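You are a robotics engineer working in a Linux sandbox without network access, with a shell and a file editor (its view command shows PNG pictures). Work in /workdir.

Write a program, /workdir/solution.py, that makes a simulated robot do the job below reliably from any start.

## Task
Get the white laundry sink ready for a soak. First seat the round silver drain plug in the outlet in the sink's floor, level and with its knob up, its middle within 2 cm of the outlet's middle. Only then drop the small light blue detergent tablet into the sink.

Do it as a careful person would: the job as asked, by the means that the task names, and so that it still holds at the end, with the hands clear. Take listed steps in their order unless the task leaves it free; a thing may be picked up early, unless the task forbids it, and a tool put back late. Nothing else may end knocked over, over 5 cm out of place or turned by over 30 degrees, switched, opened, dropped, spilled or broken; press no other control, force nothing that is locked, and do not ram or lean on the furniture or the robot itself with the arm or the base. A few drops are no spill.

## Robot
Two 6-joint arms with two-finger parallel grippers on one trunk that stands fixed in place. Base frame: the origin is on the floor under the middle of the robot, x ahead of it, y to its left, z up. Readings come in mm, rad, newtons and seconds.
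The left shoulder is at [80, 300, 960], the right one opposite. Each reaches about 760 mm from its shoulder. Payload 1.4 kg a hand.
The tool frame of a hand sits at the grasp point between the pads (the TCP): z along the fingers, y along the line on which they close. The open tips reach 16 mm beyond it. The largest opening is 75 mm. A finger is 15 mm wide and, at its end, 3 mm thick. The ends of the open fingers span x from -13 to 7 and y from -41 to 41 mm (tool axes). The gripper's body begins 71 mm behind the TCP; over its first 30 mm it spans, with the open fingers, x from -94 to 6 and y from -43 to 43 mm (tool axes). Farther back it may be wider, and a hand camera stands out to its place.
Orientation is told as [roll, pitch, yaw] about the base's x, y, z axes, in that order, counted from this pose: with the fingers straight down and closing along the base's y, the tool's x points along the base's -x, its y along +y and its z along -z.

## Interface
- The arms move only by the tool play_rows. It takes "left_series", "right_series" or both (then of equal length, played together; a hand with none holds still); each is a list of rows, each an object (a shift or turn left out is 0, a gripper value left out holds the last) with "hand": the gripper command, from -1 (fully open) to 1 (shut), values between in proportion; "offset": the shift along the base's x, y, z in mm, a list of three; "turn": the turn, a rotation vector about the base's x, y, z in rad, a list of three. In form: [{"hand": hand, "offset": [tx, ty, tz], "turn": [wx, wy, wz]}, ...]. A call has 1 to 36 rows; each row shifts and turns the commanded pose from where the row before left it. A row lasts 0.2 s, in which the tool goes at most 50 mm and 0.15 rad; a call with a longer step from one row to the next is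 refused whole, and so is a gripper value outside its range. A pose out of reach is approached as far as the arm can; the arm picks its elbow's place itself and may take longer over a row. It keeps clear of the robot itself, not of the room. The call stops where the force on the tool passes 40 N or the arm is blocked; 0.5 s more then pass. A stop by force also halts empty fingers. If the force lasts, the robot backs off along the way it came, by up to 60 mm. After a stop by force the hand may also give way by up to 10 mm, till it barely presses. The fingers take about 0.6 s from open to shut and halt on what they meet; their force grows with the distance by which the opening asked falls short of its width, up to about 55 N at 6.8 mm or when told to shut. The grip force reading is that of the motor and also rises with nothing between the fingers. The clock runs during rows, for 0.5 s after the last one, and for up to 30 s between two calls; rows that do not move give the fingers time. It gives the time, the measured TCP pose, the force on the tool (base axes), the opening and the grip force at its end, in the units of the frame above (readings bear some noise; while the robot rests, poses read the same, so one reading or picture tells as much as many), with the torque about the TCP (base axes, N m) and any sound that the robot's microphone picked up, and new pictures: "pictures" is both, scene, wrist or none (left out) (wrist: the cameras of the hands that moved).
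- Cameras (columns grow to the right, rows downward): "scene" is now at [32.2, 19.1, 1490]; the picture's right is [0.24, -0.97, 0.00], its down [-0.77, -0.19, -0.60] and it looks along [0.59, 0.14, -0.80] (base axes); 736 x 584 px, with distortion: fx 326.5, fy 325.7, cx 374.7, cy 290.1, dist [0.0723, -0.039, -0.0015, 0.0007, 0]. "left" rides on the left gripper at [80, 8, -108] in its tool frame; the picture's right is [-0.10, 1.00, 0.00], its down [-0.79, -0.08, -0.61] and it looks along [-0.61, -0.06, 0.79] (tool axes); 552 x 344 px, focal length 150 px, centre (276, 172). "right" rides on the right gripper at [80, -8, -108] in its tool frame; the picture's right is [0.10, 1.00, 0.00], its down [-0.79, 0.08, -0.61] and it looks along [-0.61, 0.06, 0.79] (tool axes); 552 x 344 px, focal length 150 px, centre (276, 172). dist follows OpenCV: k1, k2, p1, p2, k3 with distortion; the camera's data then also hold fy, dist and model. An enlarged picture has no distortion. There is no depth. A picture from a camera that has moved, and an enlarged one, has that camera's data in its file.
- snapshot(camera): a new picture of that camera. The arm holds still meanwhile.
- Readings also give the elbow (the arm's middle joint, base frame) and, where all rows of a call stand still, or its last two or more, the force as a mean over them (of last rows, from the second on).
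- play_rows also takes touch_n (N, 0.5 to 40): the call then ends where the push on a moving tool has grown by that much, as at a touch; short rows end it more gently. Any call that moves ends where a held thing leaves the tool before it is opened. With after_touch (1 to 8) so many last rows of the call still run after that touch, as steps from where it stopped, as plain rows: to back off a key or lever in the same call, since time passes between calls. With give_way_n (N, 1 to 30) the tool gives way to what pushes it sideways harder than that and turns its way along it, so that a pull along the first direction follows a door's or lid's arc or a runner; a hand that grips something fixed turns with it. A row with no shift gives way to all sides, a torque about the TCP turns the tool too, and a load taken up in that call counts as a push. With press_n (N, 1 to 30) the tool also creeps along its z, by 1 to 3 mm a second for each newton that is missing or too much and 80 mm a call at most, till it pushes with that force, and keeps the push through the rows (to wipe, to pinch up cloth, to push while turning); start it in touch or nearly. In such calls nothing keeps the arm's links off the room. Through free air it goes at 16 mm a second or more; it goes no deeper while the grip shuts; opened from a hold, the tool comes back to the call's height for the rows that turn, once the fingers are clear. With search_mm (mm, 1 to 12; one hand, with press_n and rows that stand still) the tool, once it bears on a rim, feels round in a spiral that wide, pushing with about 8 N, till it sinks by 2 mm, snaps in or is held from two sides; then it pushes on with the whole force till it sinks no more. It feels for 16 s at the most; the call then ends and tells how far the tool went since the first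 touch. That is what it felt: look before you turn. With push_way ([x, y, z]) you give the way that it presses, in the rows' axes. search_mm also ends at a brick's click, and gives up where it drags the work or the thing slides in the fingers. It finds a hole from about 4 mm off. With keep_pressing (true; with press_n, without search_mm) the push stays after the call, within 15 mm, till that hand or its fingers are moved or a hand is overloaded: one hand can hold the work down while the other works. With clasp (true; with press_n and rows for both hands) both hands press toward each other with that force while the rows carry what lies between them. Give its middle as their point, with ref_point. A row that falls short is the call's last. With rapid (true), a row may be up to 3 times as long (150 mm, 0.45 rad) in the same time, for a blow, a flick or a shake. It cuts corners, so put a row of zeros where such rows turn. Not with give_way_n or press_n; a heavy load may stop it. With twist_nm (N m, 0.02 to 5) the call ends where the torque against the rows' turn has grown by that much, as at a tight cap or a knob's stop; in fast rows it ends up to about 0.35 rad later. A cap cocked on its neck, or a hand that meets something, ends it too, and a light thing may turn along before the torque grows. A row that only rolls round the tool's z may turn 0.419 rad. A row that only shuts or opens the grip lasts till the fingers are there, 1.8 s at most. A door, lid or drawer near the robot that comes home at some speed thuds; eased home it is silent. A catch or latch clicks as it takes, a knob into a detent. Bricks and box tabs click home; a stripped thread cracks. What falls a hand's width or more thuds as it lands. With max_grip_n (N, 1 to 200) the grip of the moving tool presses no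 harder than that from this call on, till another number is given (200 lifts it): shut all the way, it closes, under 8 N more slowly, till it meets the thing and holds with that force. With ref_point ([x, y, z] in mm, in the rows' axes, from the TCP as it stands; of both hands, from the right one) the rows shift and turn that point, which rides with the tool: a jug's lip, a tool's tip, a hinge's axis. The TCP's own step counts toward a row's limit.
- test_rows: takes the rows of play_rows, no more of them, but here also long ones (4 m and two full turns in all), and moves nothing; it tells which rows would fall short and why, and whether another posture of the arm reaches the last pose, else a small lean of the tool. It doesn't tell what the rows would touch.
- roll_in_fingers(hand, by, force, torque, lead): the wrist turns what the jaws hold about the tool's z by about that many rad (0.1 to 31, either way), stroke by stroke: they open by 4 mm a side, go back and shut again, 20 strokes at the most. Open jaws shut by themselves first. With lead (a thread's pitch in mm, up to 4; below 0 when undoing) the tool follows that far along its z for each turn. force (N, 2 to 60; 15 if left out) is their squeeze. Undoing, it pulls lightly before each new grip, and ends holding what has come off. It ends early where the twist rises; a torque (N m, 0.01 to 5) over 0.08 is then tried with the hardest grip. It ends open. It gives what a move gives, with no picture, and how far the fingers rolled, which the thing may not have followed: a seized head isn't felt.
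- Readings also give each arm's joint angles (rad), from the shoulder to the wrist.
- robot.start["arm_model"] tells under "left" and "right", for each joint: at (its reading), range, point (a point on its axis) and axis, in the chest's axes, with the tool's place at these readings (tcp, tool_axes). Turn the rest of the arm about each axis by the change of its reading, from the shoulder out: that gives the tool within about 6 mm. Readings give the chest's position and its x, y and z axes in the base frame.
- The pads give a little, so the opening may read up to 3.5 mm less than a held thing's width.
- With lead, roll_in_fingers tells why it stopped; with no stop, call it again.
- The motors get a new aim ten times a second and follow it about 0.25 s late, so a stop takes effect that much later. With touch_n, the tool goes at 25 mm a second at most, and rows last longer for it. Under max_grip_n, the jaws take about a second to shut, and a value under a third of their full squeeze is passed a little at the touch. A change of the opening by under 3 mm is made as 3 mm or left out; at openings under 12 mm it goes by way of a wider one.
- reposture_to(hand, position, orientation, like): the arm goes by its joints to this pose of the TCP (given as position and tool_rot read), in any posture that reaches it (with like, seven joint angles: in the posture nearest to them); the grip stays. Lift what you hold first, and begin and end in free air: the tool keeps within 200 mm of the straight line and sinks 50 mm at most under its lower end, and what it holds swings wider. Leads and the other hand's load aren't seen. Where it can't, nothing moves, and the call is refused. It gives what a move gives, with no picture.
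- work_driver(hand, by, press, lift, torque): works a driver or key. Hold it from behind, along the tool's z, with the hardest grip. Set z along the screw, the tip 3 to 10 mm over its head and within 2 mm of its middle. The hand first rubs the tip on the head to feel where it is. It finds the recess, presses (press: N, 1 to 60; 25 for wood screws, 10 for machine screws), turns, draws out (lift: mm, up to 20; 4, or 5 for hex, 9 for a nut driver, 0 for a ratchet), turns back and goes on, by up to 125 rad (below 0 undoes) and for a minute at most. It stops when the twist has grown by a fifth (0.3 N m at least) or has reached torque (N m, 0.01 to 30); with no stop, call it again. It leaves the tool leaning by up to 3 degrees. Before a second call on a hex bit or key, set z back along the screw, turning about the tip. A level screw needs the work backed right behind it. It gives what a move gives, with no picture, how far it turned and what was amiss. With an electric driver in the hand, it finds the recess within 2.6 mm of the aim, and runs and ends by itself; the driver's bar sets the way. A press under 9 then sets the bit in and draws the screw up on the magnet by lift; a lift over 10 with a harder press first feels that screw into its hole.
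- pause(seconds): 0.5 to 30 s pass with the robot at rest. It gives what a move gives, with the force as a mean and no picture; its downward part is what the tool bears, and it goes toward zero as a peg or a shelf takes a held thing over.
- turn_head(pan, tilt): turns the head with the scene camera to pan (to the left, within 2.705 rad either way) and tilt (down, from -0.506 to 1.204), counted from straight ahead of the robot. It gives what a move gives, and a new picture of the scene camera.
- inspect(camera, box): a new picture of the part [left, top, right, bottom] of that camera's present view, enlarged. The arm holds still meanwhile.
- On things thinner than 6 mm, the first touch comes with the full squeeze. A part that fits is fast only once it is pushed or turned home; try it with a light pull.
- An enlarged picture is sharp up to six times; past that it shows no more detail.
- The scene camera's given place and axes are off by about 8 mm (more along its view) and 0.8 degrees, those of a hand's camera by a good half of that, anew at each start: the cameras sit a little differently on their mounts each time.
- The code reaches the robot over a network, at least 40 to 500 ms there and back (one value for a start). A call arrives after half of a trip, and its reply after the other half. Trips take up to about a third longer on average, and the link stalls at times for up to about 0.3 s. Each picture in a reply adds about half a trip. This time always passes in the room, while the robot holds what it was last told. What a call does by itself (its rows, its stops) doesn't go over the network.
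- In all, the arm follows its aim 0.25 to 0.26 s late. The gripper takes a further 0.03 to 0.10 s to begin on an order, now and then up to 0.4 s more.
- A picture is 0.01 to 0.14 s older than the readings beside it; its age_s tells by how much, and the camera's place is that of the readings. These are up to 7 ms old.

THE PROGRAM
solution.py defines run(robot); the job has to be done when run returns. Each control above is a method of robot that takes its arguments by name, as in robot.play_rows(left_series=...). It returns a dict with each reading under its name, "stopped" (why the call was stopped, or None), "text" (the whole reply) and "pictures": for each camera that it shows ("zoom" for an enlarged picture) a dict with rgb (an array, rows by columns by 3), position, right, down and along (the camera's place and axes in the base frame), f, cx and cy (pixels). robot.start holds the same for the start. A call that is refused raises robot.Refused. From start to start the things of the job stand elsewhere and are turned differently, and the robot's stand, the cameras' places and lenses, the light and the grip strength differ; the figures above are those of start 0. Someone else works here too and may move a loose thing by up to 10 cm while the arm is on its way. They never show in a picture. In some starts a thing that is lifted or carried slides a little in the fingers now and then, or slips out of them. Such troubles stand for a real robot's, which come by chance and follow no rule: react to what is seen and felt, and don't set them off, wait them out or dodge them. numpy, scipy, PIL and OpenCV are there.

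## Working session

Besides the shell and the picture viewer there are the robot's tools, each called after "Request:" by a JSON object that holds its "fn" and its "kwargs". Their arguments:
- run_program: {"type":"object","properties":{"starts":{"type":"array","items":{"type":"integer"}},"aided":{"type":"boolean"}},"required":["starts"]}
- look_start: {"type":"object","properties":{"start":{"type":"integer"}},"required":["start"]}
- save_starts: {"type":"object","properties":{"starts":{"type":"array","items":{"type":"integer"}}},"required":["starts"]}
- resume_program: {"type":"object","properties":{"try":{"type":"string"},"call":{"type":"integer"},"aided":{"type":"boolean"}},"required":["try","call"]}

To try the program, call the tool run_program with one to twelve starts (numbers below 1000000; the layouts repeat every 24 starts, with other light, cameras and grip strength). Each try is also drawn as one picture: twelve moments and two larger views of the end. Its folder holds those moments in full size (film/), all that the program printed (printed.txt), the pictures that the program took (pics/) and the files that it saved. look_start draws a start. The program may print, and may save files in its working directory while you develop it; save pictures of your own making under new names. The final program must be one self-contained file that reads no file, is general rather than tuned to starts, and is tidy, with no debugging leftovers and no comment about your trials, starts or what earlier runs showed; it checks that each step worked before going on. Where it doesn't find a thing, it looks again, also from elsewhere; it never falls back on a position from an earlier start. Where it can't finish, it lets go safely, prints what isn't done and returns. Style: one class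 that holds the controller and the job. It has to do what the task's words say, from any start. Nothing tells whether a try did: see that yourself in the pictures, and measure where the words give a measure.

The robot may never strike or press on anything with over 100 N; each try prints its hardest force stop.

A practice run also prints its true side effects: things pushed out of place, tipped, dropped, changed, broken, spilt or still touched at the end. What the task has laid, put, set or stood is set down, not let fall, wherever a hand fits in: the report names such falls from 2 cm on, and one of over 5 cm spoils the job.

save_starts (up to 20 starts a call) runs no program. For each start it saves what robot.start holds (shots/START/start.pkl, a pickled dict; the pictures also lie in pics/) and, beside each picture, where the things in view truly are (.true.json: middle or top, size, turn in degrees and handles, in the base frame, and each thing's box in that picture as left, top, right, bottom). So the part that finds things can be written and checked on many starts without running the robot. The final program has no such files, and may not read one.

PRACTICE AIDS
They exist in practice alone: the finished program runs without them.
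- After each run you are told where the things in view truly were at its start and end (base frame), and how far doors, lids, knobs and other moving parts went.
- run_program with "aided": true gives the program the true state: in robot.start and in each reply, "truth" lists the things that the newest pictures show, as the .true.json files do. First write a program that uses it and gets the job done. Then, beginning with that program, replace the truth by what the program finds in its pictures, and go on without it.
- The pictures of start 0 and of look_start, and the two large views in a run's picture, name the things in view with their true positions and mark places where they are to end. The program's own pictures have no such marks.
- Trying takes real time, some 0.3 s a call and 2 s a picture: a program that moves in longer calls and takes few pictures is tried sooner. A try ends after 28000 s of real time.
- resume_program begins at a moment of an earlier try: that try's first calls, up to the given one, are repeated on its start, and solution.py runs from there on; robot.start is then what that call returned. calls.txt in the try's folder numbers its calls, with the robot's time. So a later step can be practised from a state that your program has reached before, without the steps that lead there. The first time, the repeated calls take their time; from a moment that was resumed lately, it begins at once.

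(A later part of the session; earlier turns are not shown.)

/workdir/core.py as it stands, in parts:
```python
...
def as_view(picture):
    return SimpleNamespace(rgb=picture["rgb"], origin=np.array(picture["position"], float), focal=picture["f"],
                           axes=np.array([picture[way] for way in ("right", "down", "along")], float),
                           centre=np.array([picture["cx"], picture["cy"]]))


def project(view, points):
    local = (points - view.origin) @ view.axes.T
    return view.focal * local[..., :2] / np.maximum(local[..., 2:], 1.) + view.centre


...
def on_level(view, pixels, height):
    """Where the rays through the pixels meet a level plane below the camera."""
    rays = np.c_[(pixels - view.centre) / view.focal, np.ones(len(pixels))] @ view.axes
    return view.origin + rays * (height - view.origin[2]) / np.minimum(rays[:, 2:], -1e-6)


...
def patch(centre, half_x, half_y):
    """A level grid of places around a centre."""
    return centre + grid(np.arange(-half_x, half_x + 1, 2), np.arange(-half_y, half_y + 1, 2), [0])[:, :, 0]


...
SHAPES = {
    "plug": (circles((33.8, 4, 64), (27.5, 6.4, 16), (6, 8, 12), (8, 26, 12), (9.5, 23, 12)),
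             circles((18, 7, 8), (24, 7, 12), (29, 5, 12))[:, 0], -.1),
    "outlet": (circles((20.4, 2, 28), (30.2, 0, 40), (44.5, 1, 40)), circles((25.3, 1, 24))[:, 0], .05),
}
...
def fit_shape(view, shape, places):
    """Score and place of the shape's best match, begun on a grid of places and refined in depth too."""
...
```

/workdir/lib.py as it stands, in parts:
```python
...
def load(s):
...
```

View /workdir/pics/ends.png

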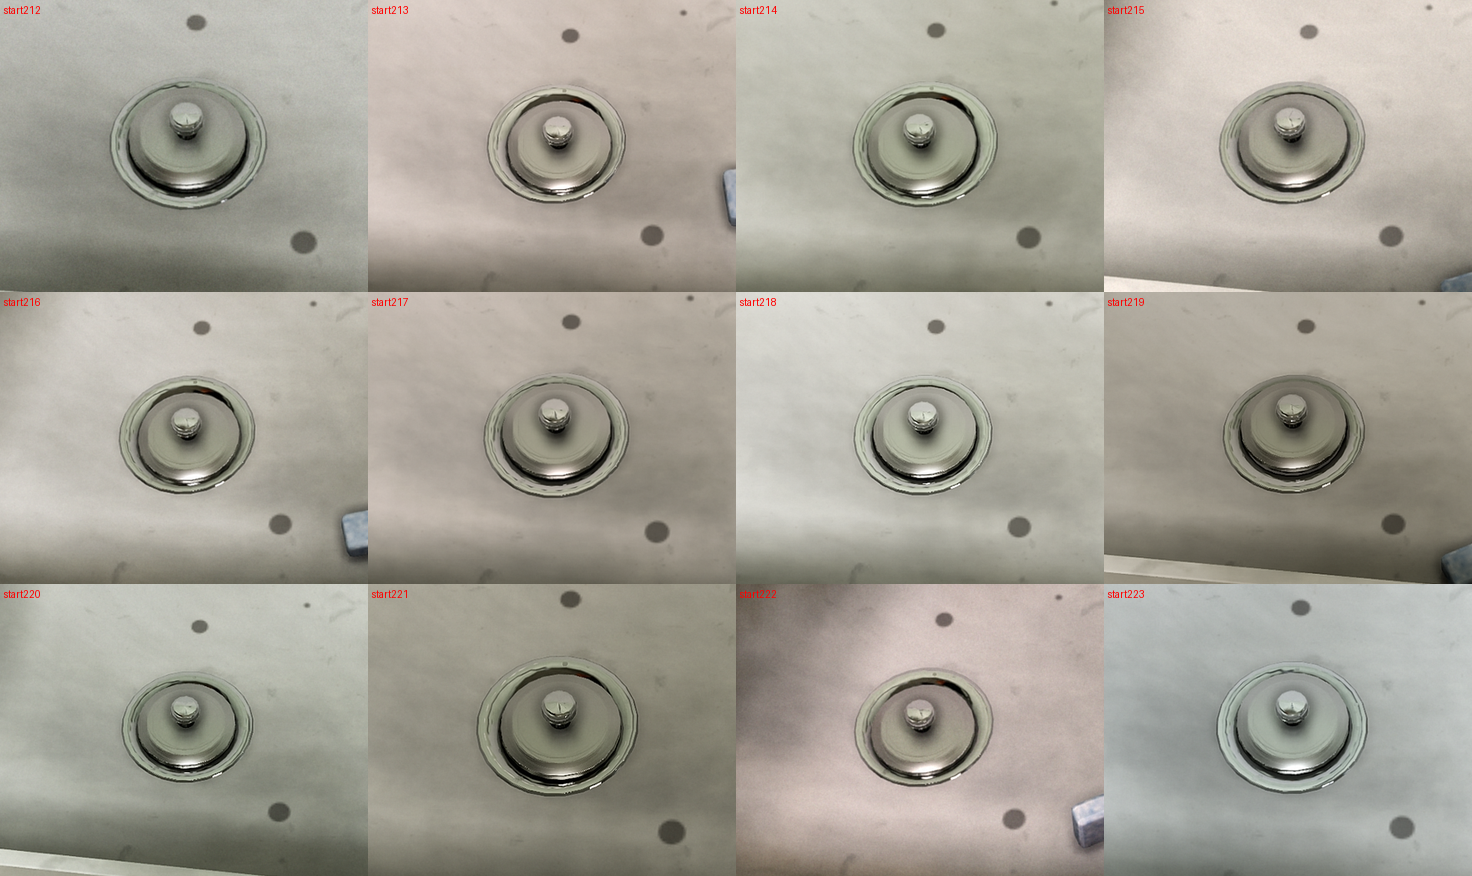

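View /workdir/pics/sheet_020_start222.png

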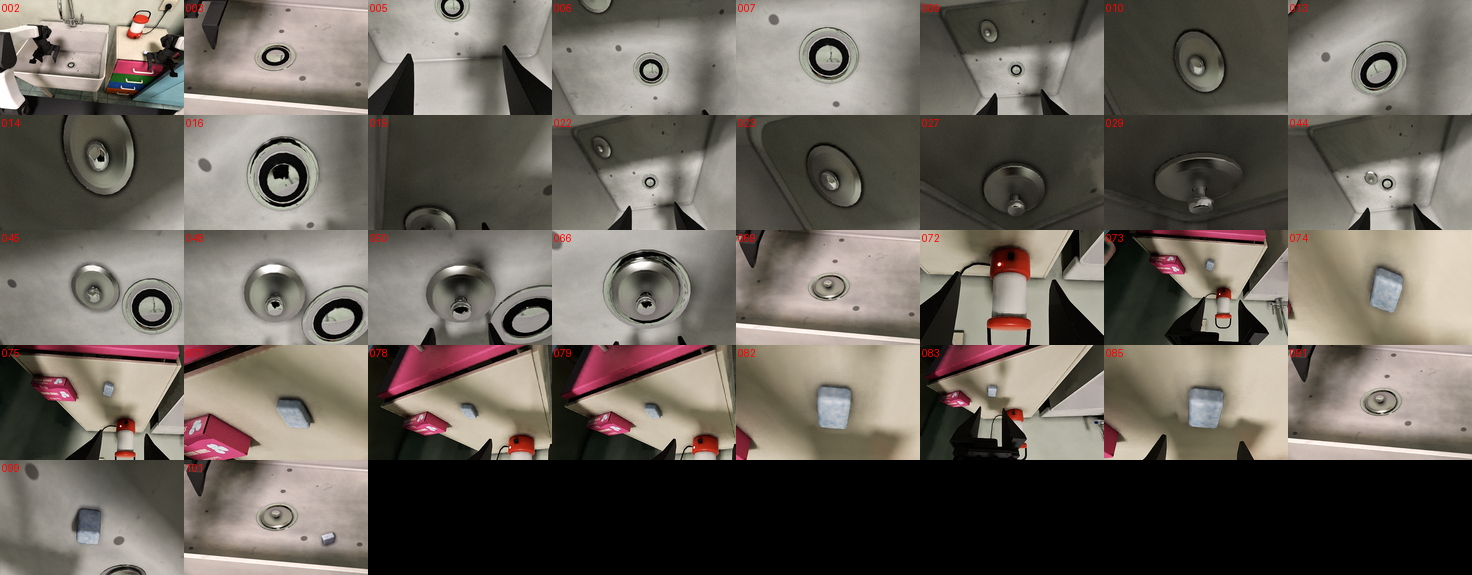

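```bash
cd /workdir && python - <<'E'
import json,glob,numpy as np
from PIL import Image
import solution as S
d='runs/020_start220/pics/'
fs=sorted(glob.glob(d+'*_zoom.png'))
def view(f):
    p=json.load(open(f[:-4]+'.json')); p['rgb']=np.array(Image.open(f).convert('RGB')); return S.as_view(p)
out=[]
for f,n in ((fs[1],'outlet'),(fs[-1],'plug')):
    v=view(f); s,p=S.fit_shape(v,S.SHAPES[n],S.patch(np.array([625.,150,550]),50,50))
    out.append(S.on_level(v,S.project(v,p[None]),550.)[0]); print(f,n,round(s,3),out[-1].round(1))
print('plug - outlet',(out[1]-out[0]).round(1))
# pictures just after each interrupted carry
runs=['019_start201','019_start202','019_start205','020_start213','020_start216','020_start220']
from PIL import ImageDraw
W,H=245,153
sheet=Image.new('RGB',(W*6,H*len(runs)))
for r,name in enumerate(runs):
    calls=[l.split() for l in open(f'runs/{name}/calls.txt')]
    k=[i for i,c in enumerate(calls) if c[-1]=='pause'][0]
    n=sum(c[-1]=='inspect' for c in calls[:k])
    fs=sorted(glob.glob(f'runs/{name}/pics/*_zoom.png'))
    pick=fs[n-2:n+4] if '220' not in name else fs[n-2:n+1]+fs[-3:]
    for i,f in enumerate(pick):
        im=Image.open(f).convert('RGB').resize((W,H),Image.LANCZOS)
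        ImageDraw.Draw(im).text((2,2),name[-3:]+(' before ' if i<2 else ' after ')+f.split('/')[-1][:3],fill=(255,0,0))
        sheet.paste(im,(W*i,H*r))
sheet.save('pics/slips.png')
E
cmp core.py solution.py && cmp solution.py runs/020_start223/solution.py && echo same
```

```text
runs/020_start220/pics/003_zoom.png outlet 0.206 [622.2 150.8 550. ]
runs/020_start220/pics/086_zoom.png plug 0.103 [620.7 151.4 550. ]
plug - outlet [-1.5  0.6  0. ]
same
```

View /workdir/pics/slips.png

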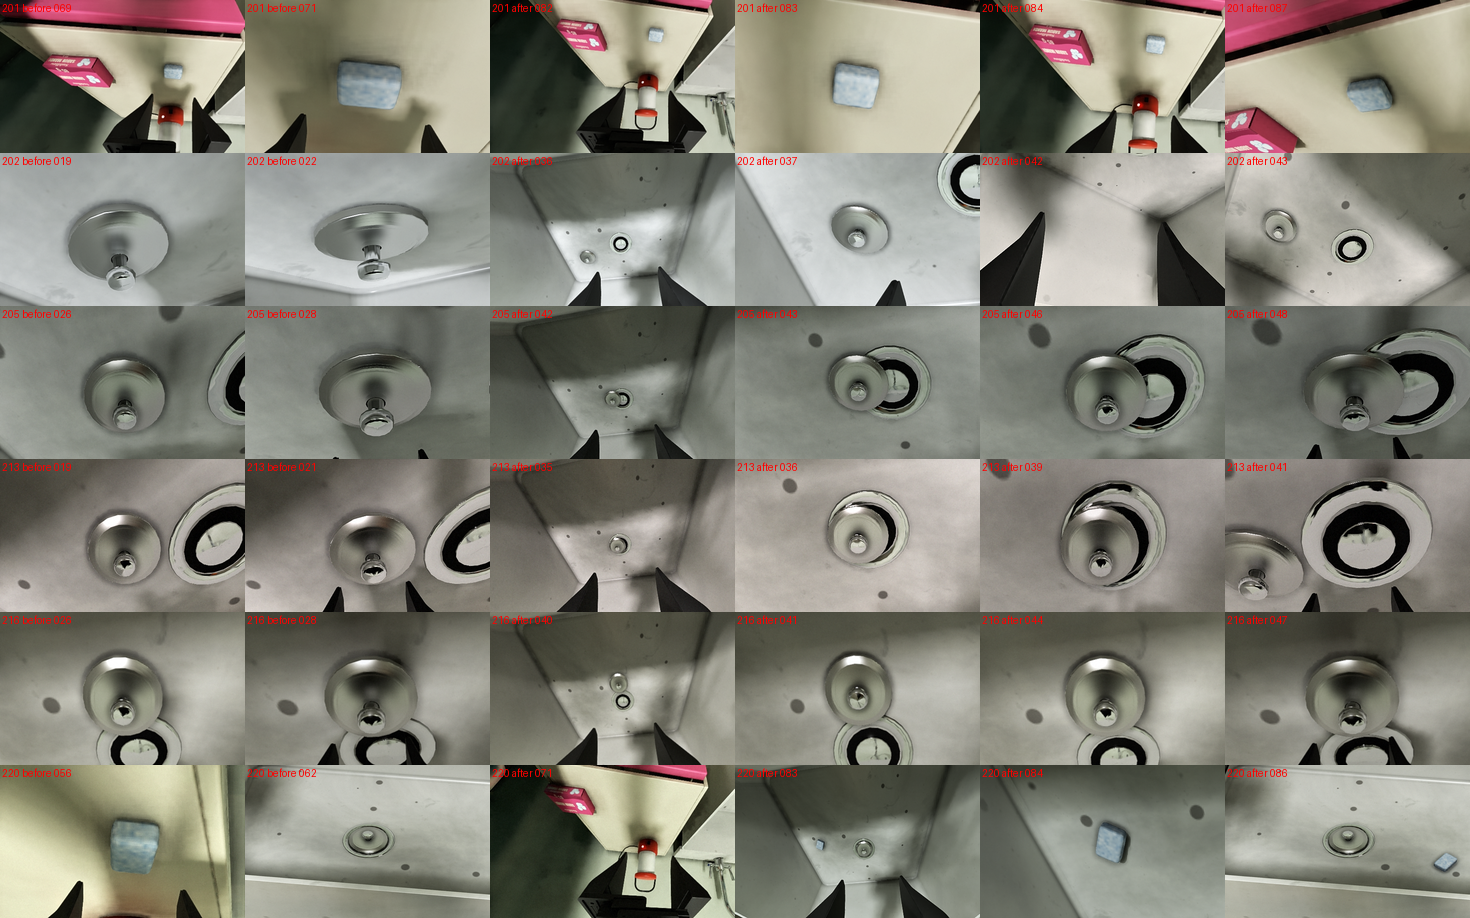

